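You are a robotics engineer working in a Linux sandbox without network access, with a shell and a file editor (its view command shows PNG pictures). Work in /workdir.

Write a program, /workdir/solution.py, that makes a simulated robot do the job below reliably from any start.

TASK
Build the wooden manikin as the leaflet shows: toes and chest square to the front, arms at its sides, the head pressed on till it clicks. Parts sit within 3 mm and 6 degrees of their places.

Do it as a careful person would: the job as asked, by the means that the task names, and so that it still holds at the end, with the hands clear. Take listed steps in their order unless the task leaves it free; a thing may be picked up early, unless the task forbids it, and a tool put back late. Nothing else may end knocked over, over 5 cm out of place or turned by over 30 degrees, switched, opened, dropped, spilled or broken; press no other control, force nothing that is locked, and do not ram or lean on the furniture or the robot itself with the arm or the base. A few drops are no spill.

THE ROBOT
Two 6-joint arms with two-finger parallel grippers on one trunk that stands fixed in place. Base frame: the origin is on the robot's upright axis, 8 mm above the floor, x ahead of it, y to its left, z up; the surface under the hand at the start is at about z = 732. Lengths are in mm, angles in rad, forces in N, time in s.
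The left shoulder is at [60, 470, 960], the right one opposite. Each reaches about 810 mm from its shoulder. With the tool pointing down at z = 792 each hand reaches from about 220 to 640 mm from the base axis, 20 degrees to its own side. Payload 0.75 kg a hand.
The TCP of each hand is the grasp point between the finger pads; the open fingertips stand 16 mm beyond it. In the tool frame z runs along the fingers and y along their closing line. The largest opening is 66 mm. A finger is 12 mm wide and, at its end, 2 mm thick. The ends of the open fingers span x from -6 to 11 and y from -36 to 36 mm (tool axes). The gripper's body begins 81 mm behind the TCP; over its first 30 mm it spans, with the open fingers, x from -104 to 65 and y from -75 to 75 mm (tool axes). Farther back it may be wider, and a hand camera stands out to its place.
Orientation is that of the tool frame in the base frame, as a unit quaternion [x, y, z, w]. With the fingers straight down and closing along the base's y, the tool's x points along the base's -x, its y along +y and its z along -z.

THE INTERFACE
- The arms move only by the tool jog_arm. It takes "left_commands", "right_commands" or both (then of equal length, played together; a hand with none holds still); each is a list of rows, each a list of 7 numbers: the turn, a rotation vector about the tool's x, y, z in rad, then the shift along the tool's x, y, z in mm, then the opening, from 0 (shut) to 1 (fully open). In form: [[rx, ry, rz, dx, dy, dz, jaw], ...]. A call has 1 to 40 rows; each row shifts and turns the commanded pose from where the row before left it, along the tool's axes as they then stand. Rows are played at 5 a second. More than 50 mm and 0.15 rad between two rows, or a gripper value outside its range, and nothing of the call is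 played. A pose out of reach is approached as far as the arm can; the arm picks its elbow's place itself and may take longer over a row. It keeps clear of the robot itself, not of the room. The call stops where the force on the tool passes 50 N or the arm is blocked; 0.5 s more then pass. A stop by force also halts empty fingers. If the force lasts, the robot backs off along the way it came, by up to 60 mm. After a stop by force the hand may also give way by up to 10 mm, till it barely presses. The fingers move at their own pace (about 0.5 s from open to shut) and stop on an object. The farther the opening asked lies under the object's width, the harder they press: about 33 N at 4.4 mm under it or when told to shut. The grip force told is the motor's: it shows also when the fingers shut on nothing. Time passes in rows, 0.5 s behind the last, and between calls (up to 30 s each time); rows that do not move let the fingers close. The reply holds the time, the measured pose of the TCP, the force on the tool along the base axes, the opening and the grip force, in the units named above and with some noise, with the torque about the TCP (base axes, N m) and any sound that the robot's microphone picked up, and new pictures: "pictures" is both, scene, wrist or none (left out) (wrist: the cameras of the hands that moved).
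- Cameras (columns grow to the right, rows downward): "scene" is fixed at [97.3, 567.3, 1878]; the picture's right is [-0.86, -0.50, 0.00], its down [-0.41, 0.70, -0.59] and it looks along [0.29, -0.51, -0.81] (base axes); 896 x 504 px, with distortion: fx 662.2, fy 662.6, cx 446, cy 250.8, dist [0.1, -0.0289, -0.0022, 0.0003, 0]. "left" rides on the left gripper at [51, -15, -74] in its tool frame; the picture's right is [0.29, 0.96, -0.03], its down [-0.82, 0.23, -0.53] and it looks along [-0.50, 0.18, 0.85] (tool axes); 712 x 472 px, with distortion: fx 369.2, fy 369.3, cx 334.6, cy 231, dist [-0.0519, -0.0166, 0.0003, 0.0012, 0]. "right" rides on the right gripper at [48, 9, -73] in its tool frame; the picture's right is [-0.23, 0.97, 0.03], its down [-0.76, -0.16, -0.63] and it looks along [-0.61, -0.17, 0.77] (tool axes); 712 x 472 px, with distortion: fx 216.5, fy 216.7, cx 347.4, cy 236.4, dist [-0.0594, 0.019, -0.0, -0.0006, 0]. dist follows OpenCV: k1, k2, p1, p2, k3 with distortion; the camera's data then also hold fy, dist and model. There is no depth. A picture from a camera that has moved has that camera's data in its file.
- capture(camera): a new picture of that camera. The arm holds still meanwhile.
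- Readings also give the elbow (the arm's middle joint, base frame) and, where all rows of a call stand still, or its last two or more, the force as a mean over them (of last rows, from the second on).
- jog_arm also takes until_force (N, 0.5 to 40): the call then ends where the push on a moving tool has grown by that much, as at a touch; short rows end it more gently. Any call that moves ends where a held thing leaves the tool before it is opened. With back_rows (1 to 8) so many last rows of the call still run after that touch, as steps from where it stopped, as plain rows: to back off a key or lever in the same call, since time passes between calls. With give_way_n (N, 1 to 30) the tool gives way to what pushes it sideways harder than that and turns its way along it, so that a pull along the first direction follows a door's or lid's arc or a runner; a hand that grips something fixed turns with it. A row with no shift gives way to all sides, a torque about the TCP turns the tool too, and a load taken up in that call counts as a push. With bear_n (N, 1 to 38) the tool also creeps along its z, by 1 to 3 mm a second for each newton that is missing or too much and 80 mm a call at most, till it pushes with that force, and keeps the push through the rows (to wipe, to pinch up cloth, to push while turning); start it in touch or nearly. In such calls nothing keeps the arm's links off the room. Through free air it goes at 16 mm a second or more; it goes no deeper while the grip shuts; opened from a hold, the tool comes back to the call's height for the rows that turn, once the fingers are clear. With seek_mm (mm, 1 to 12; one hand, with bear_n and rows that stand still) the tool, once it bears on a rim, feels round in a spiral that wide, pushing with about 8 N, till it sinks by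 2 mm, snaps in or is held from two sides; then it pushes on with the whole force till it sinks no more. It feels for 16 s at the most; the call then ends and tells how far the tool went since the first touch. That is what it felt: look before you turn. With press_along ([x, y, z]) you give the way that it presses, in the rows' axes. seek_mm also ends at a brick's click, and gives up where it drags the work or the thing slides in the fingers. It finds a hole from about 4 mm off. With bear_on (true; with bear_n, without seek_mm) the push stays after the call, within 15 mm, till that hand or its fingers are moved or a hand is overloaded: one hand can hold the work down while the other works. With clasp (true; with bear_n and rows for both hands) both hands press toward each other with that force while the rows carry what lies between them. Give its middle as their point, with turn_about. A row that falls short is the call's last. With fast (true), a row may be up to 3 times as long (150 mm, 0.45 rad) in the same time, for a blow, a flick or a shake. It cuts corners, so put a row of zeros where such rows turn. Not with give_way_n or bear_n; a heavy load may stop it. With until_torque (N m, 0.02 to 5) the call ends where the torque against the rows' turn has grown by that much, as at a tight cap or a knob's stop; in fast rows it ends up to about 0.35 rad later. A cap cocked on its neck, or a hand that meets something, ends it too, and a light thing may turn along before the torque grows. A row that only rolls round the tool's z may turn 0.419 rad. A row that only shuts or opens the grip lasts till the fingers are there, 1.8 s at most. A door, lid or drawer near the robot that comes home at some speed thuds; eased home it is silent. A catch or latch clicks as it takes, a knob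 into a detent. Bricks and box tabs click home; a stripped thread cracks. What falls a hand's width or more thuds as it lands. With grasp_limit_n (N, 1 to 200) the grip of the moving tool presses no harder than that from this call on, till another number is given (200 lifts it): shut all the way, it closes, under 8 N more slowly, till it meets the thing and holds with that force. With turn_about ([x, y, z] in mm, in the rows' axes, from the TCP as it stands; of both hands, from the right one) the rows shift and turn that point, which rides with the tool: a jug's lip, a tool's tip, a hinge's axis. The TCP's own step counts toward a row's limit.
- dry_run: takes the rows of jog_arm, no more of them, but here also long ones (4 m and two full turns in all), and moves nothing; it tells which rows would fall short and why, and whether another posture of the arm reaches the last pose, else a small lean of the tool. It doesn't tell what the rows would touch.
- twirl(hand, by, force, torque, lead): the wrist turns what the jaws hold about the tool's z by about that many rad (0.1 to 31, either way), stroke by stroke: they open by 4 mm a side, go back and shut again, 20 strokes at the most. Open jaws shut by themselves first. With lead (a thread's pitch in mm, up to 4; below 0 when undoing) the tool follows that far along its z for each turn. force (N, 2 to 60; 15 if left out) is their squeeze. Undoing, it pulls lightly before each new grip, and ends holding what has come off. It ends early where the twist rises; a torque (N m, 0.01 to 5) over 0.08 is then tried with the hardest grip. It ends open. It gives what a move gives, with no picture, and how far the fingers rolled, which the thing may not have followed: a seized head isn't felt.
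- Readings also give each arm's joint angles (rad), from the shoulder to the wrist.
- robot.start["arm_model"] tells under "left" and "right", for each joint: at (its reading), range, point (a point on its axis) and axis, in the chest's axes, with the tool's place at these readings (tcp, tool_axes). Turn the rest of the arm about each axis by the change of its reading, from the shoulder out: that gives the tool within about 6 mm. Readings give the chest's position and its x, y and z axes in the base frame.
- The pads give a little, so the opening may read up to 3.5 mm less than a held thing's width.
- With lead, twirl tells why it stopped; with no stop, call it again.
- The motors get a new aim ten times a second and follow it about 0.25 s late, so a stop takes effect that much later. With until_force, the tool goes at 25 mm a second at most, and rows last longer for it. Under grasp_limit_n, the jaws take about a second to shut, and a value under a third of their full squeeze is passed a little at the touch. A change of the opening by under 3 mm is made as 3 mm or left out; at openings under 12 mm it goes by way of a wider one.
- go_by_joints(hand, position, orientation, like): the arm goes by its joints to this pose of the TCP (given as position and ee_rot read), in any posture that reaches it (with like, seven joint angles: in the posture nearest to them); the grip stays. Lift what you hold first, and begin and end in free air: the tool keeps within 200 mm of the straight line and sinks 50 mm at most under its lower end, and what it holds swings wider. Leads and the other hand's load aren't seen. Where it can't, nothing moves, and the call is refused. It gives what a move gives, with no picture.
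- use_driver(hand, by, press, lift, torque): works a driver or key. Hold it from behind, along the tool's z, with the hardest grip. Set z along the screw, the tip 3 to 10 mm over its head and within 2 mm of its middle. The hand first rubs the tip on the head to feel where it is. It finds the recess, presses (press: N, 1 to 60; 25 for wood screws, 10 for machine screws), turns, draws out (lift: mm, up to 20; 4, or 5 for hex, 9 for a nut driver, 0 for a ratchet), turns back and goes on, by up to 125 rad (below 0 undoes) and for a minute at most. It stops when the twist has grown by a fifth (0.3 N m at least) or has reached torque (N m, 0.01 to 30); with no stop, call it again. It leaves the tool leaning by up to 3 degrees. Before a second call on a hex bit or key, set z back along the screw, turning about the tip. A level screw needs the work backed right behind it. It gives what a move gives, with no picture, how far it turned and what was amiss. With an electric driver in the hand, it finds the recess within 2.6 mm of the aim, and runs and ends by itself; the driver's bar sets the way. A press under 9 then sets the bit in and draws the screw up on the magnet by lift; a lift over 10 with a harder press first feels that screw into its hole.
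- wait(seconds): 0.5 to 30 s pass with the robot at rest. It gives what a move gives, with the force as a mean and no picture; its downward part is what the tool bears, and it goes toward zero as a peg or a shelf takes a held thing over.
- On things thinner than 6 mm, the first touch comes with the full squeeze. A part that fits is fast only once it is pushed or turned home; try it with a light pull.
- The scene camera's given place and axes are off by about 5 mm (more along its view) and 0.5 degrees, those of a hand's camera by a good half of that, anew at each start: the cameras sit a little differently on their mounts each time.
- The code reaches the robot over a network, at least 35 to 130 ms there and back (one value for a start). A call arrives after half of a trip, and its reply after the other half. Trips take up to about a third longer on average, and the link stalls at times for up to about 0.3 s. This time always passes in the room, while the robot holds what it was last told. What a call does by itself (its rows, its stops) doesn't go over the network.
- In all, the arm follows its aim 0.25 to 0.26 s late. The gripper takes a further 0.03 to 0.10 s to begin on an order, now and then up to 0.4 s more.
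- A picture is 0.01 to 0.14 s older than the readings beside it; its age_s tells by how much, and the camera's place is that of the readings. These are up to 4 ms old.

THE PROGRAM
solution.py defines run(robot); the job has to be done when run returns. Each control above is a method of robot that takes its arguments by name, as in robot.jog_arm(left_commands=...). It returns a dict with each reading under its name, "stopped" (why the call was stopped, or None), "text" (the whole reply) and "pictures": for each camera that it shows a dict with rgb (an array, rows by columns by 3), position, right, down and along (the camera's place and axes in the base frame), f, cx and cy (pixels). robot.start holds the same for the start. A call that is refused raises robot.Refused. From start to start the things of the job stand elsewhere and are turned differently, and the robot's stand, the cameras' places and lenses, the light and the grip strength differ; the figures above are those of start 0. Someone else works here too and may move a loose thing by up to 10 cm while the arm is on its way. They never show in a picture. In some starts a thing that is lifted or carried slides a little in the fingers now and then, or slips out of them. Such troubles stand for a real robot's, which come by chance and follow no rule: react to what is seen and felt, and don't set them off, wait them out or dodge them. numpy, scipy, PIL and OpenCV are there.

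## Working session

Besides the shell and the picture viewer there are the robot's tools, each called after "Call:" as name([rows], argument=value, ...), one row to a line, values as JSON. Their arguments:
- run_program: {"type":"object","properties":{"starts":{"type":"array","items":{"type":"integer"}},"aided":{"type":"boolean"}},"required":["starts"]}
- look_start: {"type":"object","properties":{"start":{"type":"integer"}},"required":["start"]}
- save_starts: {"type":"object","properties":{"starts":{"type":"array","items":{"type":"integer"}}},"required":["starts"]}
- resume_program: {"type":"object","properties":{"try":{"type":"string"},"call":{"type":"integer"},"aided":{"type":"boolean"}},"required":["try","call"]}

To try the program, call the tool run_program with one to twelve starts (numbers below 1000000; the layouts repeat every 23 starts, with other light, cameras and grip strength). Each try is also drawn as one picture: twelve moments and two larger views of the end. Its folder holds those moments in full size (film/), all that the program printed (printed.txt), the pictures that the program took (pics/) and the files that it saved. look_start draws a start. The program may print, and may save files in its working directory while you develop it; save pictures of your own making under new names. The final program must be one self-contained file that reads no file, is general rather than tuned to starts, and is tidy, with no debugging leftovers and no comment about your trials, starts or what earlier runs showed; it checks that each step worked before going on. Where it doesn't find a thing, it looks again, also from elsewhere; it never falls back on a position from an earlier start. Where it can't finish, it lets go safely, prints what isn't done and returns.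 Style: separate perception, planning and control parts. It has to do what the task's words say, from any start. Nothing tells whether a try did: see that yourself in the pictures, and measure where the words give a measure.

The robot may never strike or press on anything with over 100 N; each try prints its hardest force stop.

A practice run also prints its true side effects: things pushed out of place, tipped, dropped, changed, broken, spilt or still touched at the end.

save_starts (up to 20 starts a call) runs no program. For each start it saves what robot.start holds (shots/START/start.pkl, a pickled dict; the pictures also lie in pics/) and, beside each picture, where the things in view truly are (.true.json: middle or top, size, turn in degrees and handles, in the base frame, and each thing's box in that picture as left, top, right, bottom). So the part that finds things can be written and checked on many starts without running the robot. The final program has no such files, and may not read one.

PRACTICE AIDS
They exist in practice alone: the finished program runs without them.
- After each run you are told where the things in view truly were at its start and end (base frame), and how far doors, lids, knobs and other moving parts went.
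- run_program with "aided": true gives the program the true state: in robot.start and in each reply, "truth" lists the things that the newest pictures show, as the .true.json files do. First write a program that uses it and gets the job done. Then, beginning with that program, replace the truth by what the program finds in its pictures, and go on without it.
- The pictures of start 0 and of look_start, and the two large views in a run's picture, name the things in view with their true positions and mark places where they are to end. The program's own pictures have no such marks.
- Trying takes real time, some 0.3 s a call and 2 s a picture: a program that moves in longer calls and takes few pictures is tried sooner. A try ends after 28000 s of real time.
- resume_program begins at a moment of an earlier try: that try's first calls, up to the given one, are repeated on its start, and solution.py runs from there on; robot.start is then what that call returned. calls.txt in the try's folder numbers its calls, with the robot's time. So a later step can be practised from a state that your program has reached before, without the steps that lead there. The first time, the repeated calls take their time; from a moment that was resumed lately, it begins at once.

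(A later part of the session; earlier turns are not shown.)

```bash
cd /workdir && cat src/50_control.py src/52_handling.py
```

```text
# ======================================================================================
# Control
# ======================================================================================

class Arm:
    """Moves one arm in joint space and makes up for the sag and friction of its joints."""
    ROW_SHIFT, ROW_TURN, ROWS = 46.0, 0.14, 40

    def __init__(self, rig, side):
        self.rig, self.side = rig, side
        start = rig.robot.start
        self.chain = Chain(start["arm_model"][side], np.array(start["chest position"], float))
        self.held = None            # the thing in the fingers
        self.take_reading(start)
        self.jaw = float(np.clip(self.width / FULL_OPENING, 0, 1))
        self.way = np.ones(6)       # the direction in which each joint last moved
        self.command = None         # the commanded pose, when known
        self.aim = None             # its joint values
        self.mount = inverse(self.pose) @ View(start["pictures"][side], side).told

    def take_reading(self, reply):
        """Merges the coarse joint angles with the finer reading of the tool's pose."""
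        side = self.side
        q = self.chain.from_reading(reply[f"{side}_joint angles"])
        read = pose_of(Rotation.from_quat(reply[f"{side}_ee_rot"]).as_matrix(), reply[f"{side}_position"])
        weight = 1 / np.repeat([7e-4, 0.1], 3)
        rows = np.vstack([weight[:, None] * self.chain.jacobian(q), np.eye(6) / 6e-4])
        gap = np.r_[weight * twist_between(self.chain.read_pose(q), read), np.zeros(6)]
        q += np.linalg.lstsq(rows, gap, rcond=None)[0]
        if self.held:
            self.held.pose = self.chain.pose(q) @ inverse(self.hold)
        self.q, self.width = q, reply[f"{side}_grip_width"]
        self.force = np.array(reply.get(f"{side}_mean force", reply[f"{side}_ft_force"]), float)

    @property
    def pose(self):
        return self.chain.pose(self.q)

    @property
    def hold(self):
        """The tool's pose in the frame of the held thing."""
        return inverse(self.held.pose) @ self.pose

    @property
    def front(self):
        """The fingers and what they hold, in the tool's frame."""
        load = [solid.moved(inverse(self.hold)) for solid in self.held.shape.solids] if self.held else []
        return fingers(round(self.width)) + load

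    @property
    def covers(self):
        """The arm as it may stand in a camera's way: poses, solids and margins."""
        _, fore, tool = self.chain.frames(self.q)
        return [(tool, fingers(round(self.width)) + hand_back(self.mount), 2.0), (fore, LINK, 0.0)]

    def lead(self, q, way):
        """How far the command has to be ahead of joints that move in the given directions."""
        load = 6.4 * np.sin(q[1] + self.chain.crank) + 3.4 * np.sin(q[1] + q[2])
        sag = np.array([0, 2.3 + 3.25 * load, 6.5, 0.5, 1.5, 0])
        friction = np.array([2.4, 7.2 + 1.85 * abs(load), 7.5, 3.5, 4.0, 3.0])
        return (way * friction - sag) * 1e-3

    def anchor(self, q):
        """Goes to q by the robot's own joint move, after which the commanded pose is known."""
        self.way = np.where(np.abs(q - self.q) > 0.01, np.sign(q - self.q), 0)
        aim = q + self.lead(q, self.way)
        pose = self.chain.read_pose(aim)
        self.aim = None
        self.rig.call("go_by_joints", hand=self.side, position=pose[:3, 3].tolist(),
                      orientation=Rotation.from_matrix(pose[:3, :3]).as_quat().tolist(),
                      like=self.chain.to_reading(aim))
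        self.aim, self.command = aim, pose

    def send(self, aims, **options):
        """Plays joint commands as rows, rounded as the robot rounds them."""
        rows = []
        for aim in aims:
            twist = twist_between(self.command, self.chain.read_pose(aim))
            count = 1 + int(max(length(twist[3:]) / self.ROW_SHIFT, length(twist[:3]) / self.ROW_TURN))
            for pose in self.chain.read_pose(np.linspace(self.aim, aim, count + 1)[1:]):
                step = inverse(self.command) @ pose
                turn, move = rotation_vector(step[:3, :3]).round(4), step[:3, 3].round(1)
                rows.append([*turn.tolist(), *move.tolist(), self.jaw])
                self.command = self.command @ pose_of(rotation(turn), move)
            self.aim = aim
        for first in range(0, len(rows), self.ROWS):
            reply = self.rig.call("jog_arm", **{f"{self.side}_commands": rows[first:first + self.ROWS]}, **options)
            if reply["stopped"]:
                self.aim, self.command, self.way = self.q.copy(), self.chain.read_pose(self.q), np.zeros(6)
                raise Trouble(f"the {self.side} arm {reply['stopped']}")

    def follow(self, path, take_up=False, **options):
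        """Leads the joints through the given values.

        With take_up, joints that turn back first get a row of their own to overcome friction.
        """
        aims, last = [], self.q
        stray = self.aim - self.q - self.lead(self.q, self.way)
        for q in path:
            way = np.where(np.abs(q - last) > 1e-6, np.sign(q - last), self.way)
            stray = stray * np.exp(-np.abs(q - last).max() / 0.02)
            stray = np.where(way == self.way, stray, 0.0)
            if take_up and np.any(way[1:3] != self.way[1:3]):
                aims.append(last + self.lead(last, 0.8 * way) + stray)
            aims.append(q + self.lead(q, way) + stray)
            self.way, last = way, q
        self.send(aims, **options)

    def travel(self, path):
        """Moves through free air along a joint path, and eases into its end."""
        path = np.array([self.q, *path])
        self.follow([*path[1:-1], *(path[-1] + share * (path[-2] - path[-1]) for share in (0.4, 0.1, 0.0))])
        if np.abs(self.q - path[-1]).max() > 0.06:
            self.anchor(path[-1])

    def slide(self, goal, step=3.0, **options):
        """Moves the tool along a straight line."""
        path = np.array([self.q, *self.chain.solve(straight_line(self.pose, goal, step))])
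        if not self.chain.within_limits(path[1:], -0.01).all() or np.abs(np.diff(path, axis=0)).max() > 0.5:
            raise Trouble(f"the {self.side} arm cannot follow a straight line there")
        idle = np.abs(path - self.q).max(axis=0) < 8e-4
        path[:, idle] = self.q[idle]
        self.follow(path[1:], take_up=True, **options)

    def miss(self, goal, point, axis):
        """How far a point of the tool is from its goal: across the axis, along it, and the turn."""
        gap = apply(goal, point) - apply(self.pose, point)
        along = gap @ axis
        return length(gap - along * axis), abs(along), length(twist_between(self.pose, goal)[:3])

    def settle(self, goal, point=(0, 0, 0), axis=UP, within=(0.5, 1.0, 0.012), tries=10):
        """Creeps to a pose in small steps, sparing joints that would have to turn back."""
        point = np.asarray(point, float)
        weight = np.zeros((6, 6))
        weight[:3, :3] = np.eye(3) / within[2]
        weight[3:, 3:] = np.eye(3) / within[0] + np.outer(axis, axis) * (1 / within[1] - 1 / within[0])
        for _ in range(tries):
            if np.all(np.less(self.miss(goal, point, axis), within)):
                return True
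            here = apply(self.pose, point)
            gap = weight @ np.r_[twist_between(self.pose, goal)[:3], apply(goal, point) - here]
            self.follow([self.q + self.best_step(weight @ self.chain.jacobian(self.q + self.chain.offsets, point), gap)])
        return np.all(np.less(self.miss(goal, point, axis), within))

    def best_step(self, effect, gap):
        """The joint step that leaves the least error, counting how roughly each joint answers."""
        onward, back = np.full(6, 5e-4), np.array([1.2, 4.0, 3.0, 1.5, 1.5, 1.5]) * 1e-3
        best = (np.inf, None)
        for moving in itertools.product((False, True), repeat=6):
            moving = np.array(moving)
            if moving.any():
                step = np.zeros(6)
                step[moving] = np.linalg.lstsq(effect[:, moving], gap, rcond=None)[0]
                rough = moving * (np.where(step * self.way > 0, onward, back) + 0.05 * np.abs(step))
                cost = np.sum((gap - effect @ step) ** 2) + np.sum((effect * rough) ** 2)
                best = min(best, (cost, step), key=lambda entry: entry[0])
        return best[1]

    def set_jaw(self, width, force=200):
        self.jaw = float(np.clip(width / FULL_OPENING, 0, 1))
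        self.send([self.aim, self.aim], grasp_limit_n=force)


class Rig:
    """The robot in its scene: moves the arms clear of all things and takes pictures with them."""

    def __init__(self, robot):
        self.robot, self.scene, self.heard = robot, None, ""
        self.arms = [Arm(self, side) for side in SIDES]
        self.chance = np.random.default_rng(0)

    def call(self, name, **arguments):
        try:
            reply = getattr(self.robot, name)(**arguments)
        except self.robot.Refused as refusal:
            raise Trouble(f"{name} was refused: {refusal}") from refusal
        if "left_position" in reply:
            for arm in self.arms:
                arm.take_reading(reply)
        return reply

    def other(self, arm):
        return self.arms[1 - self.arms.index(arm)]

    def room(self, arm, without=None):
        other = self.other(arm)
        return Room(self.scene.obstacles(without or arm.held), self.scene.floor).beside(other, other.q, other.width)

    def rooms(self, part):
        return {arm: self.room(arm, part) for arm in self.arms}

    def go(self, arm, q):
        if not arm.chain.within_limits(q, 0.0):
            raise Trouble(f"the {arm.side} arm cannot reach there")
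        if np.abs(arm.q - q).max() > 0.01:
            arm.travel(find_route(arm, q, self.room(arm)))

    def rest(self, *arms):
        for arm in arms:
            self.go(arm, rest_posture(arm))
            if arm.jaw < 1 and not arm.held:
                arm.set_jaw(FULL_OPENING)

    def look(self, arm):
        self.call("wait", seconds=0.5)
        view = View(self.call("capture", camera=arm.side)["pictures"][arm.side], arm.side, arm.q, arm.width)
        view.place_on(arm.chain, arm.mount)
        view.other_hand = self.other(arm).covers
        return view

    def look_at(self, arm, thing, eye, count, also=()):
        """Views of a thing, and also of some points, from other sides than an eye has and than each other."""
        probes = np.array([*apply(thing.pose, self.chance.choice(thing.shape.filling, 6)), *also])
        covers = [(one.pose, one.shape.solids, -2.0) for one in self.scene.things if one is not thing] + self.other(arm).covers
        views = []
        for _ in range(count):
            postures = view_postures(arm, probes, covers, [eye] + [view.eye for view in views], self.room(arm))
            for q in itertools.islice(postures, 0, 40, 10):
                with contextlib.suppress(NoWay):
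                    self.go(arm, q)
                    views.append(self.look(arm))
                    break
        return views

    def watch(self, arm, thing, also=()):
        """Views of a thing: one from the hand that works on it, and two from the other hand."""
        own = self.look(arm)
        views = [own, *self.look_at(self.other(arm), thing, own.eye, 2, also)]
        self.rest(self.other(arm))
        return views

    def overview(self, columns):
        """Views of the whole work area by both arms, taken from well above all that may be there."""
        targets = np.array(combinations_of([370, 490, 610], np.linspace(-330, 170, columns), [np.mean(WORK_Z)])).T
        points = block((680, 700), WORK_Y, (900, 1030)).skin(20)
        if self.scene:
            points = np.concatenate([points, self.scene.obstacles()])
        views = []
        for arm in self.arms:
            room = Room(points, lambda places: WORK_Z[1] + 125).beside(self.other(arm), self.other(arm).q, FULL_OPENING)
            for q in survey_postures(arm, targets, room, self.chance):
                with contextlib.suppress(NoWay):
                    arm.travel(find_route(arm, q, room))
                    views.append(self.look(arm))
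            arm.travel(find_route(arm, rest_posture(arm), room))
        return views


# ======================================================================================
# Control: handling parts
# ======================================================================================

GRIP_FORCE = 20.0
SEEN = 0.4      # the least support at which a thing counts as seen


def require_seen(*things):
    for thing in things:
        if thing.support < SEEN:
            raise Trouble(f"the {thing.name} is not seen where it should be")


def grasp(rig, move):
    """Closes a hand on a part, after looking whether it and its neighbours are still in place."""
    scene, arm, part = rig.scene, move.arm, move.part
    giver, planned = rig.other(arm), part.pose @ move.hold
    views = rig.look_at(arm, part, (planned @ arm.mount)[:3, 3], 1)
    arm.set_jaw(move.width + PLAY)
    rig.go(arm, arm.chain.solve(planned @ shift(-UP * APPROACH)))
    views.append(rig.look(arm))
    fit({part: doubt(0.1, 0.1, 2, 2) if giver.held else resting_doubt(part, scene.board)}, views, scene.things)
    require_seen(part)
    for thing in [scene.plinth, *scene.loose]:
        if length(thing.middle - part.middle) < 200 and is_gone(thing, views, scene.things):
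            raise Trouble(f"the {thing.name} is no longer where it was")
    if length((part.pose @ move.hold - planned)[:3, 3]) > 6:
        raise Trouble(f"the {part.name} is not quite where it was")
    for back in (30, 14):
        arm.slide(part.pose @ move.hold @ shift(-UP * back))
    views.append(rig.look(arm))
    if is_gone(part, views[-1:], scene.things):
        raise Trouble(f"the {part.name} is no longer before the fingers")
    fit({part: doubt(0.02, 0.05, 1, 1)}, views, scene.things, (2.5,))
    goal = part.pose @ move.hold
    arm.slide(goal @ shift(-UP * 2), 2.0)
    arm.settle(goal, axis=goal[:3, 1], within=(0.8, 1.0, 0.02), tries=6)
    arm.set_jaw(0, GRIP_FORCE)
    if not max(0.6 * move.width - 3, 0.8) < arm.width < move.width + 4:
        raise Trouble(f"the fingers closed to {arm.width:.0f} mm on the {part.name}, which is {move.width:.0f} mm wide")
    arm.held = part
    if giver.held:
        let_go(giver)
        rig.rest(giver)


def let_go(arm):
    arm.held = None
    arm.set_jaw(arm.width + PLAY + 1.5)
    arm.slide(arm.pose @ shift(-UP * APPROACH))


def locate_held(rig, arm, views):
    """Finds a held part in the views; it may have slid, or swung about the line between the pads."""
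    part, hold, things = arm.held, arm.hold, rig.scene.things
    fit({part: doubt(0.06, 0.12, 1.5, 1.5)}, views, things)
    if part.support < 0.55:
        slips = [pose_of(about(1, angle), [x + 4, 0, z + 8]) @ shift([-4, 0, -8])
                 for angle, x, z in rig.chance.standard_t(3, (40, 3)) * [0.3, 3, 3]]
        fit_from([part.pose, *(arm.pose @ slips @ inverse(hold))], part, doubt(0.1, 0.3, 2, 2), views, things)
    require_seen(part)


def locate_on_seat(scene, part, seat, views):
    """Measures a part against the pin that it is to sit on."""
    owner, doubts = seat.owner, {part: doubt(0.03, 0.06, 1.5, 1.5)}
    if seat.step:
        plinth = replace(scene.plinth, pose=shift(scene.plinth.pose[:3, 3]) @ spin(heading(scene.plinth.pose)))
        fit({plinth: doubt(0, 0.04, 3, 0.5)}, views, [one for one in scene.things if one is not scene.plinth])
        if plinth.support > SEEN:
            scene.shift_figure(plinth.pose)
        doubts[owner] = doubt(0.006, 0.01, 0.7, 0.5) if owner is scene.plinth else doubt(0.015, 0.05, 1.5, 0.7)
    fit(doubts, views, scene.things, (3.5, 1.8))
    require_seen(*doubts)


def lower(arm, seat, height):
    """Leads the held part down to a height over its seat; tells whether it got there unhindered."""
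    part, behind = arm.held, 0.0
    for _ in range(30):
        now = seat.offset(part).height
        if now < height + 0.7 or behind > 4.5:
            break
        aim = max(height, now - (3.5 if abs(now - seat.rise) < 9 else 18))
        arm.slide(seat.nearest(part, aim) @ arm.hold, 2.0)
        behind = 0.8 * behind + seat.offset(part).height - aim + 0.5 * (aim == height)
    return seat.offset(part).height < height + 2.5


def aim_at_seat(arm, seat, height):
    goal = seat.nearest(arm.held, height) @ arm.hold
    if length((goal - arm.pose)[:3, 3]) > 2:
        arm.slide(goal, 2.0)
    arm.settle(goal, inverse(arm.hold)[:3, 3], within=(0.5, 1.5, 0.01))


def measure_held(rig, arm, seat):
    part = arm.held
    views = rig.watch(arm, part, [part.pose[:3, 3] + UP * z for z in (2, -3, -14)] if seat.rise else ())
    locate_held(rig, arm, views)
    locate_on_seat(rig.scene, part, seat, views)
    return seat.offset(part)


def thread(rig, arm, seat):
    """Brings the held part from over a pin onto it, and down to just over its seat."""
    for _ in range(6):
        offset = measure_held(rig, arm, seat)
        if offset.height < seat.rise - 4 and offset.aside < 2:
            if offset.height < 8:
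                return
        elif offset.height < seat.rise + 3:
            arm.slide(shift(UP * (seat.rise + 8 - offset.height)) @ arm.pose)
            continue
        elif offset.aside > 6 or offset.tilt > 0.1 or abs(offset.turn) > 0.2:
            aim_at_seat(arm, seat, max(offset.height, seat.rise + 10))
            continue
        else:
            aim_at_seat(arm, seat, seat.rise + 3)
        lower(arm, seat, 4.0)
    raise Trouble(f"the {arm.held.name} does not go onto its pin")


def set_down(rig, arm, seat):
    """Sets the held part, which is just over its seat, straight and down, and lets go of it."""
    aim_at_seat(arm, seat, min(seat.offset(arm.held).height, 4.0))
    lower(arm, seat, 0.0)
    let_go(arm)


def put(rig, arm, seat, tool):
    """Carries the held part to a seat, at which the tool will be about in the given pose."""
    rig.go(arm, arm.chain.solve(shift(UP * (seat.rise + HOVER)) @ tool))
    if seat.rise:
        arm.slide(shift(UP * (seat.rise + 12)) @ tool)
        thread(rig, arm, seat)
    else:
        measure_held(rig, arm, seat)
    set_down(rig, arm, seat)


def press_head(rig):
    raise NotImplementedError
```

```bash
cd /workdir && cat src/60_job.py src/dev.py src/e12.py tmp/ed.py tmp/dev.py tmp/sf.py tmp/h7.py
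```

```text
# ======================================================================================
# The job
# ======================================================================================

class Job:
    """Decides from what is known about the scene what is to be done next."""

    def __init__(self, robot):
        self.rig, self.scene = Rig(robot), None
        self.clicked, self.checked, self.corrections = False, set(), Counter()
        self.stale = False

    def explore(self):
        """Calibrates the arms and finds all things, with more views as long as that fails."""
        rig, views = self.rig, []
        for arm in rig.arms:
            arm.anchor(rest_posture(arm))
        for tries_left in (2, 1, 0):
            views += rig.overview(3 if views else 6)
            try:
                mounts, marks = calibrate(views, {arm.side: arm.chain for arm in rig.arms})
                board = find_board(Survey(views))
                level = shift(board.pose[:3, 3]) @ spin(heading(board.pose)) @ inverse(board.pose)
                board.pose, marks = level @ board.pose, apply(level, marks)
                for arm in rig.arms:
                    arm.chain.foot, arm.mount = level @ arm.chain.foot, mounts[arm.side]
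                for view in views:
                    view.pose, view.tool = level @ view.pose, level @ view.tool
                survey = Survey(views)
                self.scene = rig.scene = Scene(board, find_plinth(survey, board), find_leaflet(marks, board))
                break
            except Trouble:
                if not tries_left:
                    raise
        self.find_missing(survey)
        self.scene.clutter = find_clutter(survey, board, self.scene.things[1:], marks)

    def find_missing(self, survey):
        scene = self.scene
        known = scene.things[2:]
        names = list((Counter(step.name for step in STEPS) - Counter(part.name for part in known)).elements())
        pins = [("arm", seat) for seat in post_seats(scene)] + [(seat.step.name, seat) for seat in open_seats(scene)]
        perched = [Thing(name, scene.board.scale, seat.frame() @ spin(turn), 0.7) for name, seat in pins if name in names
                   for turn in full_turn(1 if name in ROUND_PARTS else 12)]
        if names:
            scene.loose += find_parts(survey, scene.board, scene.plinth, names, known, perched)
        for seat in open_seats(scene):
            for part in scene.loose:
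                if part.name == seat.step.name and length((seat.nearest(part) - part.pose)[:3, 3]) < 4:
                    scene.build(seat.step, part)

    def take_stock(self):
        """Looks the whole scene over again, and finds what has moved."""
        scene = self.scene
        self.rig.rest(*self.rig.arms)
        survey = Survey(self.rig.overview(3))
        riders = [replace(part, pose=inverse(scene.plinth.pose) @ part.pose) for part in scene.built.values()]
        scene.shift_figure(find_plinth(survey, scene.board, riders).pose)
        for part in scene.loose:
            fit({part: resting_doubt(part, scene.board)}, best_views(survey.views, part.middle, 10), scene.things)
        scene.loose = [part for part in scene.loose if part.support > 0.5]
        self.find_missing(survey)
        self.stale = False

    def plan(self, parts, seats):
        """The next move for one of like parts; the hardest one goes first and has the choice of seats."""
        rig, scene = self.rig, self.scene
        rig.rest(*rig.arms)
        for scene.cramped in (False, True):
            moves = [plan_move(scene, part, seats, rig.rooms(part), rig.chance) for part in parts]
            move = max(moves, key=lambda move: move.cost if move.cost < NO_WAY_YET else -move.cost)
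            if move.cost < np.inf:
                return move
        raise Trouble(f"no hand can take the {parts[0].name}")

    def fetch(self, parts, seats):
        if not parts:
            raise Trouble(f"the {seats[0].step.name} is not found")
        move = self.plan(parts, seats)
        grasp(self.rig, move)
        move.arm.slide(shift(UP * move.lift) @ move.arm.pose)
        self.deliver(move.arm, [move.seat] if move.seat else [])

    def deliver(self, arm, planned):
        """Brings a held part to its planned seat, else to the figure, the other hand or the board."""
        rig, scene, part, other = self.rig, self.scene, arm.held, self.rig.other(arm)
        rig.rest(other)
        if is_gone(part, [rig.look(arm)], scene.things):
            locate_held(rig, arm, rig.watch(arm, part))
        seats, room = [plinth_seat(scene)] if part is scene.plinth else open_seats(scene), rig.room(arm)
        delivery = plan_delivery(arm, room, planned) or plan_delivery(arm, room, seats)
        if not delivery and self.hand_over(arm, seats):
            return
        for attitudes in (resting_poses(part.name, part.scale), [lowered(part)]):
            delivery = delivery or plan_delivery(arm, room, waiting_seats(scene, part, attitudes, rig.chance))
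        if not delivery:
            raise Trouble(f"there is no place to put the {part.name}")
        seat, tool = delivery
        put(rig, arm, seat, tool)
        locate_on_seat(scene, part, seat, rig.watch(arm, part))
        if seat.step:
            scene.build(seat.step, part)
            self.straighten(seat.step)

    def hand_over(self, giver, seats):
        """Passes the held part to the other hand, if that hand can then seat it; tells whether it did."""
        rig, part, taker = self.rig, giver.held, self.rig.other(giver)
        room = Room(self.scene.obstacles(part), self.scene.floor)
        targets = seat_stations({taker: room.beside(giver, rest_posture(giver), FULL_OPENING)}, grips_for(part.name, part.scale), seats)
        cost, posture = plan_meeting(room, giver, giver.hold, giver.width, targets)
        if cost < np.inf:
            rig.go(giver, posture)
            locate_held(rig, giver, rig.watch(giver, part))
            move = best_move(part, part_stations({taker: rig.room(taker, part)}, part, 0.0), targets)
            if move.cost < np.inf:
                grasp(rig, move)
        return taker.held is part

    def straighten(self, step):
        """Takes hold of a built part again and sets it straight, if it was seen to sit badly."""
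        rig, part = self.rig, self.scene.built[step]
        while True:
            seat = seat_for(self.scene, step)
            offset = seat.offset(part)
            if abs(offset.turn) < (2.5 + 0.5 * self.corrections[step]) * DEG and (offset.height < 2.5 or step == HEAD):
                self.checked.add(step)
                return
            self.corrections[step] += 1
            rig.rest(*rig.arms)
            move = plan_turn(part, seat, rig.rooms(part))
            if move.cost == np.inf or self.corrections[step] > 6:
                raise Trouble(f"the {part.name} cannot be set straight")
            grasp(rig, move)
            measure_held(rig, move.arm, seat)
            set_down(rig, move.arm, seat)
            locate_on_seat(self.scene, part, seat, rig.watch(move.arm, part))

    def advance(self):
        """Does the next thing that is due; tells whether there was one."""
        rig, scene = self.rig, self.scene
        if not scene:
            self.explore()
        elif holders := [arm for arm in rig.arms if arm.held]:
            self.deliver(holders[0], [])
        elif self.stale:
            self.take_stock()
        elif not scene.built and not stands_firm(scene):
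            self.fetch([scene.plinth], [plinth_seat(scene)])
        elif seats := open_seats(scene):
            self.fetch([part for part in scene.loose if part.name == seats[0].step.name], seats)
        elif not self.clicked:
            self.clicked = press_head(rig)
        else:
            return False
        return True


def run(robot):
    job = Job(robot)
    while job.advance():
        pass


import pickle,time,sys,types,os,glob,traceback
np.set_printoptions(precision=2,suppress=True,linewidth=170)
_m=types.ModuleType('lib');sys.modules['lib']=_m
for _k,_v in list(globals().items()):
    if isinstance(_v,type) and _v.__module__==Thing.__module__ and _k!='Thing' or _k in('Grips','Offset'): _v.__module__='lib'
    setattr(_m,_k,_v) if not _k.startswith('__') else None
Thing.__module__='lib'
class D: calls=0;t0=time.time();log=open('log.txt','w');n=0;quiet=0;job=None;reply=None
def log(*a,show=False):
    t=f'{D.calls:4d} '+' '.join(f'{x:.2f}' if isinstance(x,float) else str(x) for x in a);D.log.write(t+'\n');D.log.flush()
    if show: print(t)
Rig.__getstate__=lambda s:{k:v for k,v in s.__dict__.items() if k!='robot'}
View.__getstate__=lambda s:{**{k:v for k,v in s.__dict__.items() if k not in('other_hand','lens_table','rgb')},'png':cv2.imencode('.png',s.rgb)[1],'oh':[(p,[o.corners for o in so],m) for p,so,m in s.other_hand]}
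def wrapf(owner,name,before=None,after=None):
    f=owner[name] if isinstance(owner,dict) else getattr(owner,name)
    def g(*a,**k):
        c=before(*a,**k) if before else None
        r=f(*a,**k)
        if after: after(r,c,*a,**k)
        return r
    owner.__setitem__(name,g) if isinstance(owner,dict) else setattr(owner,name,g)
G=globals()
def _call(r,c,rig,name,**k):
    D.calls+=1;D.reply=r
    for l in r['text'].splitlines():
        if any(w in l.lower() for w in('sound','heard','click','thud')): log('SOUND',l,show=True)
    if r.get('stopped'): log('STOP',r['stopped'],show=True)
wrapf(Rig,'call',after=_call)
def _fit0(doubts,views,others=(),reaches=None): return [t.pose for t in doubts]
def _fit(r,c,doubts,views,others=(),reaches=None):
    caller=sys._getframe(2).f_code.co_name
    if caller in('fit_from','find_parts','find_board','find_plinth','take_stock'): return
    D.n+=1
    log('  fit',D.n,caller,''.join(v.side[0] for v in views),*[f'{t.name} s{t.support:.2f} n{t.in_sight} r{(twist_between(p,t.pose)[:3]/DEG).round(1)} d{twist_between(p,t.pose)[3:].round(1)}' for t,p in zip(doubts,c)])
    for v in views:
        if not hasattr(v,'id'): v.id=f'v{D.n}_{views.index(v)}.pkl';pickle.dump(v,open(v.id,'wb'))
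    pickle.dump((doubts,c,[v.id for v in views],list(others),reaches),open(f'fit{D.n}.pkl','wb'))
wrapf(G,'fit',_fit0,_fit)
def _ff(r,c,poses,t,*a):
    if len(poses)>1 or (t.support<.45 and t.in_sight>40): log('  fit_from',len(poses),t.name,t.support,t.in_sight)
wrapf(G,'fit_from',after=_ff)
def so(o): return f'h{o.height:.1f} a{o.aside:.1f} turn{o.turn/DEG:.1f} tilt{o.tilt/DEG:.1f}'
wrapf(G,'measure_held',after=lambda r,c,rig,arm,seat:log(' measured',so(r),'rise',float(seat.rise)))
wrapf(G,'lower',after=lambda r,c,arm,seat,h:log(' lowered',r,so(seat.offset(arm.held)),arm.force))
wrapf(G,'aim_at_seat',after=lambda r,c,arm,seat,h:log(' aimed',so(seat.offset(arm.held))))
wrapf(G,'grasp',lambda rig,m:log('GRASP',m.part.name,m.arm.side,f'cost {m.cost:.1f} w{m.width:.1f} at',m.part.middle.round(),'dir',(m.part.pose@m.hold)[:3,2],'->',m.seat and(m.seat.step or m.seat.point)),lambda r,c,rig,m:log(' closed',m.arm.width,'err',twist_between(m.hold,m.arm.hold)[3:]))
wrapf(Job,'straighten',lambda j,st:log('PLACED',st.name,st.side,so(seat_for(j.scene,st).offset(j.scene.built[st])),f'{time.time()-D.t0:.0f}s'))
def _ck(r,c,job):
    pickle.dump(job,open(f'ck{D.calls}.pkl','wb'));log('CHECKPOINT',D.reply.get('time_s'),f'{time.time()-D.t0:.0f}s cpu {time.process_time():.0f}s')
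    if not os.path.exists('scene.pkl'): pickle.dump(job,open('scene.pkl','wb'))
wrapf(Job,'advance',after=_ck)
def _fm(r,c,job,survey):
    pickle.dump((job,survey.views),open(f'survey{D.calls}.pkl','wb'));log('FOUND',*[f'{p.name}{p.support:.2f}' for p in job.scene.loose])
wrapf(Job,'find_missing',after=_fm)
_init=Job.__init__
def _jinit(self,robot):
    D.job=self
    if robot.start['time_s']>1:
        path=open('/workdir/tmp/resume.txt').read().strip();j=pickle.load(open(path,'rb'));self.__dict__.update(j.__dict__);self.rig.robot=robot
        D.calls=int(os.path.basename(path)[2:-4])
    else: _init(self,robot)
Job.__init__=_jinit
_run=run
log({k:v for k,v in os.environ.items() if 'THREAD' in k},cv2.getNumThreads())
def run(robot):
    try: _run(robot)
    except Exception as e: log(''.join(traceback.format_exception(e)[-4:]),show=True)
    log('END',f'{time.time()-D.t0:.0f}s',show=True)
def _run(robot):
    job=Job(robot);rig=job.rig;sc=job.scene;ch=np.random.default_rng(1);V=[];H=[]
    for arm in rig.arms:
        room=rig.room(arm);n=3000
        T=np.array([430,-60,800])+ch.uniform(-1,1,(n,3))*[60,120,0]+np.outer(ch.uniform(0,200,n),UP)
        P=shift(T)@pointing(ch.uniform(-2.2,2.2,n),ch.uniform(0,.8,n),ch.uniform(-3.2,3.2,n))@shift(np.outer(ch.uniform(60,200,n),[.3,0,-1]))
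        q=arm.chain.solve(P);q=q[strain(arm,q)<6];Q=list(itertools.islice((o for o in q if room.is_free(arm,o,25)),22))
        for o in shortest_tour(arm.q,Q):
            try: rig.go(arm,o);v=rig.look(arm);v.way=arm.way;V.append(v)
            except NoWay as e: print(e)
        rig.rest(arm)
    l,r=rig.arms;c=np.array([380,-20,1090])
    for roll in (0,np.pi/2,np.pi*.97):
        try:
            rig.go(r,r.chain.solve(shift(c)@pointing(0,np.pi/2,roll-1.57)@shift([0,0,90])))
            C=shift(c)@pointing(-np.pi/2,0,np.linspace(-3.1,3.1,40))@shift([0,0,-260])@inverse(l.mount);q=l.chain.solve(C);rig.go(l,q[strain(l,q).argmin()])
            H.append((rig.look(l),r.pose,r.width))
            r.set_jaw(28);H.append((rig.look(l),r.pose,r.width));r.set_jaw(66);rig.rest(l)
        except Trouble as e: print(e)
    pickle.dump((V,H),open('data.pkl','wb'))
import glob
def sub(f,a,b,n=1):
    f=glob.glob(f'/workdir/src/{f}*')[0] if f[0]!='/' else f
    s=open(f).read();assert a in s,(f,a);open(f,'w').write(s.replace(a,b,n))
def between(f,a,b,new):
    f=glob.glob(f'/workdir/src/{f}*')[0] if f[0]!='/' else f
    s=open(f).read();i=s.index(a);j=s.index(b,i) if b else len(s);open(f,'w').write(s[:i]+new+s[j:])
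import os;os.environ["OPENBLAS_NUM_THREADS"]="1"
import sys,pickle,time,glob,os; sys.path.insert(0,'/workdir/tmp')
from lib import *
import lib
from plot import plot,mont
np.set_printoptions(precision=2,suppress=True,linewidth=170)
def load(name):
    def conv(o):
        if isinstance(o,list): return [conv(a) for a in o]
        if isinstance(o,dict):
            if '__c' in o:
                v=object.__new__(getattr(lib,o['__c']));v.__dict__.update({k:conv(a) for k,a in o.items()})
                if o['__c']=='Chain' and 'foot' not in o: v.foot=np.eye(4)
                if o['__c']=='View': v.other_hand=[(P,fingers(round(w))+PALM,1.5) for P,w in o.get('oh',[])]
                return v
            return {k:conv(v) for k,v in o.items()}
        return o
    return conv(pickle.load(open(name,'rb')))
def ortho(view,origin,ex,ey,xr,yr,k=4,grid=10,gain=None):
    """picture of the plane through origin spanned by ex (right), ey (up)"""
    X,Y=np.meshgrid(np.arange(xr[0],xr[1],1/k),np.arange(yr[1],yr[0],-1/k))
    px=view.project(origin+X[...,None]*ex+Y[...,None]*ey).astype(np.float32)
    im=cv2.remap(view.rgb[...,::-1].copy(),px[...,0],px[...,1],cv2.INTER_CUBIC)
    if gain: im=(255*(im/255.)**gain).astype(np.uint8)
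    if grid:
        o=im.copy()
        for x in np.arange(np.ceil(xr[0]/grid),xr[1]/grid)*grid:
            cv2.line(o,(int((x-xr[0])*k),0),(int((x-xr[0])*k),9999),(255,255,0) if x else (0,0,255))
            if x%(2*grid)==0: cv2.putText(im,f'{x:g}',(int((x-xr[0])*k)+1,10),0,.33,(255,0,0))
        for y in np.arange(np.ceil(yr[0]/grid),yr[1]/grid)*grid:
            cv2.line(o,(0,int((yr[1]-y)*k)),(9999,int((yr[1]-y)*k)),(255,255,0) if y else (0,0,255))
            if y%(2*grid)==0: cv2.putText(im,f'{y:g}',(1,int((yr[1]-y)*k)-1),0,.33,(255,0,0))
        im=cv2.addWeighted(im,.75,o,.25,0)
    return im
def facing(v,c,half=(35,35),k=4,grid=10,up=UP,gain=None):
    a=unit(c-v.eye);ex=unit(np.cross(a,up));return ortho(v,c,ex,np.cross(ex,a),(-half[0],half[0]),(-half[1],half[1]),k,grid,gain)
def label(im,t): cv2.putText(im,str(t),(2,im.shape[0]-4),0,.4,(0,0,255));return im

def overlay(v,ths,c=None,half=(35,35),k=5,up=UP,gain=None,hide=True):
    c=ths[0].middle if c is None else c
    a=unit(c-v.eye);ex=unit(np.cross(a,up));ey=np.cross(ex,a)
    im=ortho(v,c,ex,ey,(-half[0],half[0]),(-half[1],half[1]),k,0,gain)
    for t in ths:
        p,o=t.shape.outline(apply(inverse(t.pose),v.eye));p=apply(t.pose,p)
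        h=hidden(v.eye,p+.7*unit(v.eye-p),v.hands+[(u.pose,u.shape.solids,0) for u in ths if u is not t]) if hide else np.zeros(len(p),bool)
        r=p-v.eye;p=v.eye+r*((c-v.eye)@a/(r@a))[:,None]-c
        for x,y,hh in zip((p@ex+half[0])*k,(half[1]-p@ey)*k,h):
            if not hh and 0<=y<im.shape[0]-1 and 0<=x<im.shape[1]-1: im[int(y):int(y)+2,int(x):int(x)+2]=(255,0,0)
    return im
SURVEYS={0:'020_start0',2:'022_start2',13:'022_start13',14:'022_start14',15:'022_start15',16:'022_start16',20:'022_start20',133:'021_start133',137:'021_start137'}
def survey(s): return load(f'/workdir/runs/{SURVEYS[s]}/survey.pkl')
def true_things(s,b):
    from truth import things
    TT=things(s%23);T=[t for t in TT if 'board' in t['name']][0];B=b.pose@inverse(shift(np.array(T['centre'])-UP*T['size'][2]/2)@spin(T['yaw']*DEG))
    return [(t['name'].replace('manikin ','').split()[0],apply(B,np.array(t['centre'])),t['yaw'],t['tilt']) for t in TT if 'centre' in t and 'yaw' in t]
def boxc(t): c=t.shape.corners;return apply(t.pose,(c.min(0)+c.max(0))/2)
cv2.setNumThreads(1)

def _vs(s,d):
    s.__dict__.update(d)
    if 'png' in d: s.rgb=cv2.imdecode(d['png'],1);s.other_hand=[(p,[Solid(c) for c in so],m) for p,so,m in d['oh']]
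View.__setstate__=_vs
def pk(run,name): return pickle.load(open(f'/workdir/runs/{run}/{name}'+('' if name.endswith('.pkl') else '.pkl'),'rb'))
def getfit(run,n):
    d,before,ids,others,reaches=pk(run,f'fit{n}');return d,before,[pk(run,i) for i in ids],others,reaches
def grid(rows,name='/workdir/tmp/m1.png'):
    rows=[np.hstack(r) for r in rows];w=max(r.shape[1] for r in rows);cv2.imwrite(name,np.vstack([np.pad(r,((0,0),(0,w-r.shape[1]),(0,0))) for r in rows]))
from dev import *
# sf.py run n1 n2 ... [h=half] [k=zoom] [raw=1]
o=dict(a.split('=') for a in sys.argv if '=' in a);h=float(o.get('h',45));k=float(o.get('k',3.4));rows=[]
for n in [a for a in sys.argv[2:] if '=' not in a]:
    d,b,V,others,_=getfit(sys.argv[1],n);T=list(d)
    rows.append([cv2.resize(v.rgb[...,::-1],(400,265),interpolation=cv2.INTER_AREA) if 'raw' in o else label(overlay(v,T,c=T[0].middle+UP*float(o.get('z',0)),half=(h,h),k=k),f'{n} {v.side} {length(v.eye-T[0].middle):.0f}') for v in V])
grid(rows)
from dev import *
class FArm:
    def __init__(s,side,chain,mount): s.side,s.chain,s.mount=side,chain,mount;s.q=rest_posture(s);s.front=fingers(66)
def plan_all(s,sc,arms):
    ch=np.random.default_rng(0);out=[];t0=time.time()
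    def rooms(part): return {a:Room(sc.obstacles(part),sc.floor).beside(arms[1-i],arms[1-i].q,66) for i,a in enumerate(arms)}
    def do(m):
        p=m.part;a=m.arm;pick=p.pose@m.hold
        if m.cost==np.inf: out.append(f'{p.name}:NONE@{p.middle[:2].round()}z{p.pose[2,2]:.1f}');seat=open_seats(sc)[0];p.pose=seat.frame()@seat.ways[0]
        elif m.seat is None:
            R=Room(sc.obstacles(p),sc.floor);T=seat_stations(rooms(p),grips_for(p.name,p.scale),open_seats(sc));c,q=plan_meeting(R,a,m.hold,m.width,T,ch)
            out.append(f'{p.name[:2]}:{a.side[0]}{m.cost:.0f}(w{m.width:.0f}>hand)'+'!'*sc.cramped);p.pose=a.chain.pose(q)@inverse(m.hold);o=arms[1-arms.index(a)]
            return do(best_move(p,part_stations({o:R.beside(a,q,m.width)},p,0.),T))
        else:
            a.held,a.pose,a.width=p,pick,m.width;seat,tool=plan_delivery(a,rooms(p)[a],[m.seat]);p.pose=tool@inverse(m.hold)
            out.append(f'{p.name[:2]}:{a.side[0]}{m.cost:.0f}'+('' if seat.step else f'(w{m.width:.0f}>{"post" if seat.rise else "up" if p.pose[2,2]>.9 else "lie"})')+'!'*sc.cramped)
        if seat.step: sc.loose.remove(p);sc.built[seat.step]=p
    if not stands_firm(sc): do(plan_move(sc,sc.plinth,[plinth_seat(sc)],rooms(sc.plinth),ch))
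    while (seats:=open_seats(sc)) and len(out)<22:
        for sc.cramped in (False,True):
            m=max([plan_move(sc,p,seats,rooms(p),ch) for p in sc.loose if p.name==seats[0].step.name],key=lambda m:m.cost if m.cost<60 else -m.cost)
            if m.cost<np.inf: break
        do(m)
    print(s,*out,round(time.time()-t0),'s',flush=True)
if __name__=='__main__':
  for s in [int(a) for a in sys.argv[1:]] or SURVEYS:
    V,L,A=survey(s);b,p=pickle.load(open(f'board{s}.pkl','rb'));F=pickle.load(open(f'parts{s}.pkl','rb'))
    plan_all(s,Scene(b,p,F,find_leaflet(L,b),find_clutter(Survey(V),b,[p]+F,L)),[FArm(h,*A[h]) for h in SIDES])
```

```bash
cd /workdir && cat tmp/c3.py tmp/c4.py && ls runs | tail -8 && ls runs/024_start0 runs/025_start0 | head -60 && cat runs/024_start0/log.txt
```

```text
from c2 import *
def kab(A,B):
    R=Rotation.align_vectors(B-B.mean(0),A-A.mean(0))[0].as_matrix();return pose_of(R,B.mean(0)-R@A.mean(0))
def pts(P): return P[:,:3,3]+130*P[:,:3,2]
xa=solve([],np.arange(len(second))[::2]);Pa=poses(xa,[]);print((xa.reshape(2,-1)*np.array([1e3]*9+[1]*3+[1e3]*3+[1]*3)).round(1))
def check(x):
    poses(x,[]);out=[]
    for n in (5,8,11):
        d,b,W,others,_=getfit('024_start0',n);old=W[0].pose
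        for v in W: v.place_on(chains[v.side],nudged(told[v.side],x.reshape(2,-1)[SIDES.index(v.side),12:18]))
        for t in others: t.pose=W[0].pose@inverse(old)@t.pose
        fit({t:doubt(.02,.05,2,2) for t in d},W,others,(6,3.5,1.8));out+=[t.support for t in d]
    return np.array(out)
print('all',check(xa))
ch=np.random.default_rng(0);hi=np.arange(36);lo=np.arange(36,80)
for name,S in [('hi',hi),('lo',lo),('hi+lo/4',np.r_[hi,lo[::4]]),('hi+lo/4b',np.r_[hi,lo[2::4]]),('hi+lo/2',np.r_[hi,lo[::2]]),('hi+lo/2b',np.r_[hi,lo[1::2]]),('hi/2+lo/2',np.r_[hi[::2],lo[1::2]])]:
    k=np.flatnonzero(np.isin(first_,S)&np.isin(second,S));x=solve([],k);P=poses(x,[]);e=length(apply(kab(pts(P),pts(Pa)),pts(P))-pts(Pa))
    print(name,len(k),np.percentile(e,[50,90,100]),check(x))
    if name in('hi','lo'): print((x.reshape(2,-1)*np.array([1e3]*9+[1]*3+[1e3]*3+[1]*3)).round(1))
from c2 import *
import c2
x0=solve([],np.arange(len(second))[::5]);keep=np.flatnonzero(abs(miss(poses(x0,[]),np.arange(len(second))))<2)[::3]
EX={**{k:v[1] for k,v in FE.items()},'len':[2.,2.],'g1':[.005]*3+[2.]*3,'g2':[.005]*3+[2.]*3,'g3':[.005]*3+[2.]*3,'g4':[.005]*3+[2.]*3,'g5':[.005]*3+[2.]*3,'focal':[.01,.01],'pp':[.005,.005],'k1':[.005,.002]}
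def model(x,names):
    P=np.zeros((len(V),4,4));A,B=ra[keep].copy(),rb[keep].copy()
    for h,o in zip(SIDES,x.reshape(2,-1)):
        e={};i=18
        for n in names: e[n]=o[i:i+len(EX[n])];i+=len(EX[n])
        m=side==h;c=chains[h];c.correct(o[:6],o[6:12]);q=Q[m]+o[:6]+sum(FE[n][0][m]*e[n] for n in names if n in FE)
        g=lambda n:nudged(np.eye(4),e[n]) if n in e else np.eye(4);L=e.get('len',[0,0]);Y=lambda a:pose_of(about(1,a))
        P[m]=c.foot@shift(c.shoulder)@spin(q[:,0])@g('g1')@Y(q[:,1]+c.crank)@shift(UP*(c.upper+L[0]))@g('g2')@Y(q[:,2]-c.crank)@g('g3')@shift(UP*(c.fore+L[1]))@spin(q[:,3])@g('g4')@Y(q[:,4])@g('g5')@spin(q[:,5])@shift(UP*c.tool)@nudged(told[h],o[12:18])
        for R,idx in((A,first_[keep]),(B,second[keep])):
            k=m[idx];f=R[k,:2]/R[k,2:];r2=(f*f).sum(1,keepdims=True);kk=e.get('k1',[0,0]);R[k]=unit(np.c_[f*(1+e.get('focal',0)+kk[0]*r2+kk[1]*r2*r2)+e.get('pp',0),np.ones(len(f))])
    f,s=first_[keep],second[keep];a=np.einsum('nij,nj->ni',P[f,:3,:3],A);b=np.einsum('nij,nj->ni',P[s,:3,:3],B);e=P[s,:3,3]-P[f,:3,3]
    ca,cb=np.cross(e,a),np.cross(e,b);return np.sum(ca*b,1)/np.maximum(np.hypot(length(cb)/focal[f],length(ca)/focal[s]),.05)
def sol(names):
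    sp=np.tile(base+sum([EX[n] for n in names],[]),2);x=(0*sp).reshape(2,-1);x[:,:18]=x0.reshape(2,-1);x=x.ravel();tol=.4
    for _ in range(4):
        m=model(x,names);J=np.stack([model(x+1e-3*r,names)-m for r in np.diag(sp)],1)*1e3;w=.25/(tol*(1+(m/tol)**2))**2
        x-=sp*np.linalg.solve((J.T*w)@J+np.eye(len(sp)),(J.T*w)@m+x/sp)
    m=model(x,names);print(names,round(np.median(abs(m)),3),round(np.mean(m*m/(m*m+tol*tol)),4),(x/sp).reshape(2,-1)[:,18:].round(2).tolist(),flush=True);return x
if __name__=='__main__':
    for n in [[]]+[[k] for k in EX]: sol(n)
022_start15
022_start16
022_start2
022_start20
023_start0
023_start14
024_start0
025_start0
runs/024_start0:
calls.txt
film
film.png
fit1.pkl
fit10.pkl
fit11.pkl
fit2.pkl
fit3.pkl
fit4.pkl
fit5.pkl
fit6.pkl
fit7.pkl
fit8.pkl
fit9.pkl
log.txt
pics
printed.txt
solution.py
v1_0.pkl
v1_1.pkl
v2_2.pkl
v3_0.pkl
v3_1.pkl
v3_2.pkl
v6_0.pkl
v6_1.pkl
v6_2.pkl
v9_0.pkl
v9_1.pkl
v9_2.pkl

runs/025_start0:
calls.txt
data.pkl
film
film.png
log.txt
pics
printed.txt
solution.py
   0 {'OPENBLAS_NUM_THREADS': '1', 'OMP_NUM_THREADS': '1'} 2
 122 GRASP shin left cost 3.0 w16.9 at [409. 156. 769.] dir [ 0.49  0.15 -0.86] -> Step(name='shin', side=-1)
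 131   fit 1 grasp ll shin s0.65 n252 r[-0.5  0.6  2.1] d[-0.8  0.2  0.2]
 135   fit 2 grasp lll shin s0.65 n384 r[ 0.1 -0.2 -1.3] d[0.2 0.1 0. ]
 139  closed 16.00 err [ 0.49 -0.34 -0.47]
 156   fit 3 locate_held lrr shin s0.52 n274 r[ 0.7  0.9 -1.1] d[ 0.6 -0.4  0.2]
 156   fit_from 41 shin 0.54 276
 156   fit 4 locate_on_seat lrr plinth s0.59 n818 r[ 0.   0.  -2.3] d[-0.1  1.4  0.6]
 156   fit 5 locate_on_seat lrr shin s0.48 n274 r[0.2 0.5 0.4] d[-0.8  0.5  0.2] plinth s0.56 n816 r[-0.2 -0.1 -0. ] d[ 0.  -0.3  0.1]
 156  measured h145.9 a2.4 turn1.6 tilt1.3 rise 133.35
 158  aimed h135.8 a0.4 turn-0.2 tilt0.1
 164  lowered False h90.8 a1.1 turn-0.1 tilt0.1 [-0.3  1.9  3.5]
 177   fit 6 locate_held lrr shin s0.55 n248 r[-0.1  0.2  1.5] d[-0.1 -0.1  1.5]
 177   fit 7 locate_on_seat lrr plinth s0.55 n1079 r[0.  0.  1.9] d[-0.3 -0.1  0.2]
 177   fit 8 locate_on_seat lrr shin s0.56 n253 r[ 0.1 -0.2  0. ] d[-0.1  0.1  0. ] plinth s0.55 n1083 r[ 0.3  0.4 -0.6] d[-0.1  0.   0.3]
 177  measured h89.4 a0.7 turn0.1 tilt0.2 rise 133.35
 180  lowered False h42.9 a0.8 turn0.2 tilt0.4 [ 2.1 -1.   3.2]
 192   fit 9 locate_held lrr shin s0.37 n261 r[0.4 1.9 1.7] d[ 0.2 -0.4 -0.6]
 192   fit_from 41 shin 0.44 247
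 192   fit 10 locate_on_seat lrr plinth s0.39 n1048 r[0.  0.  0.2] d[ 0.4  0.  -0.3]
 192   fit 11 locate_on_seat lrr shin s0.34 n252 r[3.9 0.9 2. ] d[ 2.7 -0.4 -0.4] plinth s0.39 n1031 r[0.1 0.1 0.2] d[ 0.3 -0.  -0.2]
 192   File "solution.py", line 1907, in measure_held
    locate_on_seat(rig.scene, part, seat, views)
    ~~~~~~~~~~~~~~^^^^^^^^^^^^^^^^^^^^^^^^^^^^^^
  File "solution.py", line 1880, in locate_on_seat
    require_seen(*doubts)
    ~~~~~~~~~~~~^^^^^^^^^
  File "solution.py", line 1817, in require_seen
    raise Trouble(f"the {thing.name} is not seen where it should be")
lib.Trouble: the shin is not seen where it should be

 192 END 532s
```

View /workdir/start0/pics/000_scene.png

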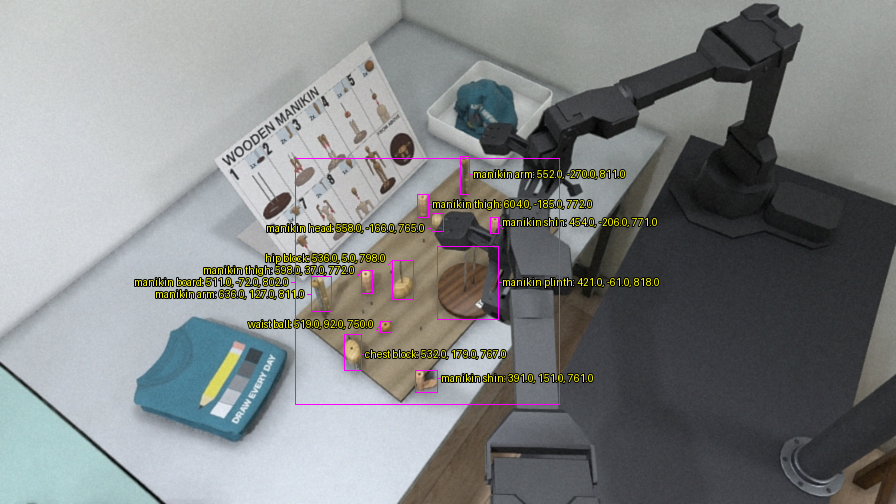

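```bash
cd /workdir/tmp && cat c2.py && cat truth.py
```

```text
from dev import *
V2,H=pk('025_start0','data');job,V1=pk('023_start0','survey120');V=V1+V2
first_,second,ra,rb=pickle.load(open('match25.pkl','rb'));focal=np.array([v.f for v in V])
chains={a.side:a.chain for a in job.rig.arms};told={h:inverse(chains[h].read_pose(v.q))@v.told for h in SIDES for v in V if v.side==h}
def torques(ch,q):
    up,fo,to=ch.read_frames(q);J=ch.jacobian(q,(-15,0,-120));t=-J[5]*10e-3
    t[1]+=(np.sin(q[1]+ch.crank)*(.15*8+.3*10)+np.sin(q[1]+q[2])*1.5);t[2]+=np.sin(q[1]+q[2])*1.5
    return t
Q=np.array([v.q for v in V]);TQ=np.array([torques(chains[v.side],v.q) for v in V]);side=np.array([v.side for v in V])
WAY=np.array([getattr(v,'way',None) if hasattr(v,'way') else np.sign(v.q-(V[i-1].q if i%18 else rest_posture(job.rig.arms[i//18]))) for i,v in enumerate(V)])
base=[0.02, 0.012, 0.015, 0.07, 0.025, 0.07] + ([0.004] * 3 + [3.0] * 3) * 2
FE={'flex':(TQ,[1e-6,.002,.003,.015,.015,.03]),'slack':(np.tanh(TQ/.05),[1e-6,1e-6,1e-6,.01,.01,.01]),'way':(WAY,[.004]*6),'gain':(Q-Q.mean(0),[.01]*6),'sin':(np.sin(Q),[.01]*6),'cos':(np.cos(Q),[.01]*6)}
def poses(x,names):
    P=np.zeros((len(V),4,4))
    for h,o in zip(SIDES,x.reshape(2,-1)):
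        m=side==h;chains[h].correct(o[:6],o[6:12]);q=Q[m]+sum(FE[n][0][m]*o[18+6*i:24+6*i] for i,n in enumerate(names))
        P[m]=chains[h].pose(q)@nudged(told[h],o[12:18])
    return P
def miss(P,k):
    f,s=first_[k],second[k];a=np.einsum('nij,nj->ni',P[f,:3,:3],ra[k]);b=np.einsum('nij,nj->ni',P[s,:3,:3],rb[k]);e=P[s,:3,3]-P[f,:3,3]
    ca,cb=np.cross(e,a),np.cross(e,b);return np.sum(ca*b,1)/np.maximum(np.hypot(length(cb)/focal[f],length(ca)/focal[s]),.05)
def solve(names,k):
    sp=np.tile(base+sum([FE[n][1] for n in names],[]),2);x=0*sp
    for tol in (20,10,5,3,2,1,.7,.5,.5,.5):
        m=miss(poses(x,names),k);J=np.stack([miss(poses(x+1e-3*r,names),k)-m for r in np.diag(sp)],1)*1e3;w=.25/(tol*(1+(m/tol)**2))**2
        x-=sp*np.linalg.solve((J.T*w)@J+np.eye(len(sp)),(J.T*w)@m+x/sp)
    return x
if __name__=='__main__':
  old=np.flatnonzero(second<36);new=np.flatnonzero(second>=36);allk=np.arange(len(second))[::5]
  for names in ([],['flex'],['slack'],['way'],['gain'],['sin','cos'],['flex','slack'],['flex','slack','way']):
    x=solve(names,old[::2]);P=poses(x,names);r=[np.median(abs(miss(P,k))) for k in(old,new)]
    x=solve(names,allk);P=poses(x,names);r+=[np.median(abs(miss(P,k))) for k in(old,new)];print(names,np.round(r,3))
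    if names: print((x.reshape(2,-1)[:,18:]*1e3).round(1))
import json,pickle,numpy as np
def things(s):
    seen={}
    for c in ['scene','left','right']:
        for t in json.load(open(f'/workdir/shots/{s}/pics/000_{c}.true.json'))['things']:
            key=(t['name'],str(t.get('centre',t.get('top'))))
            seen[key]=t
    return list(seen.values())
```

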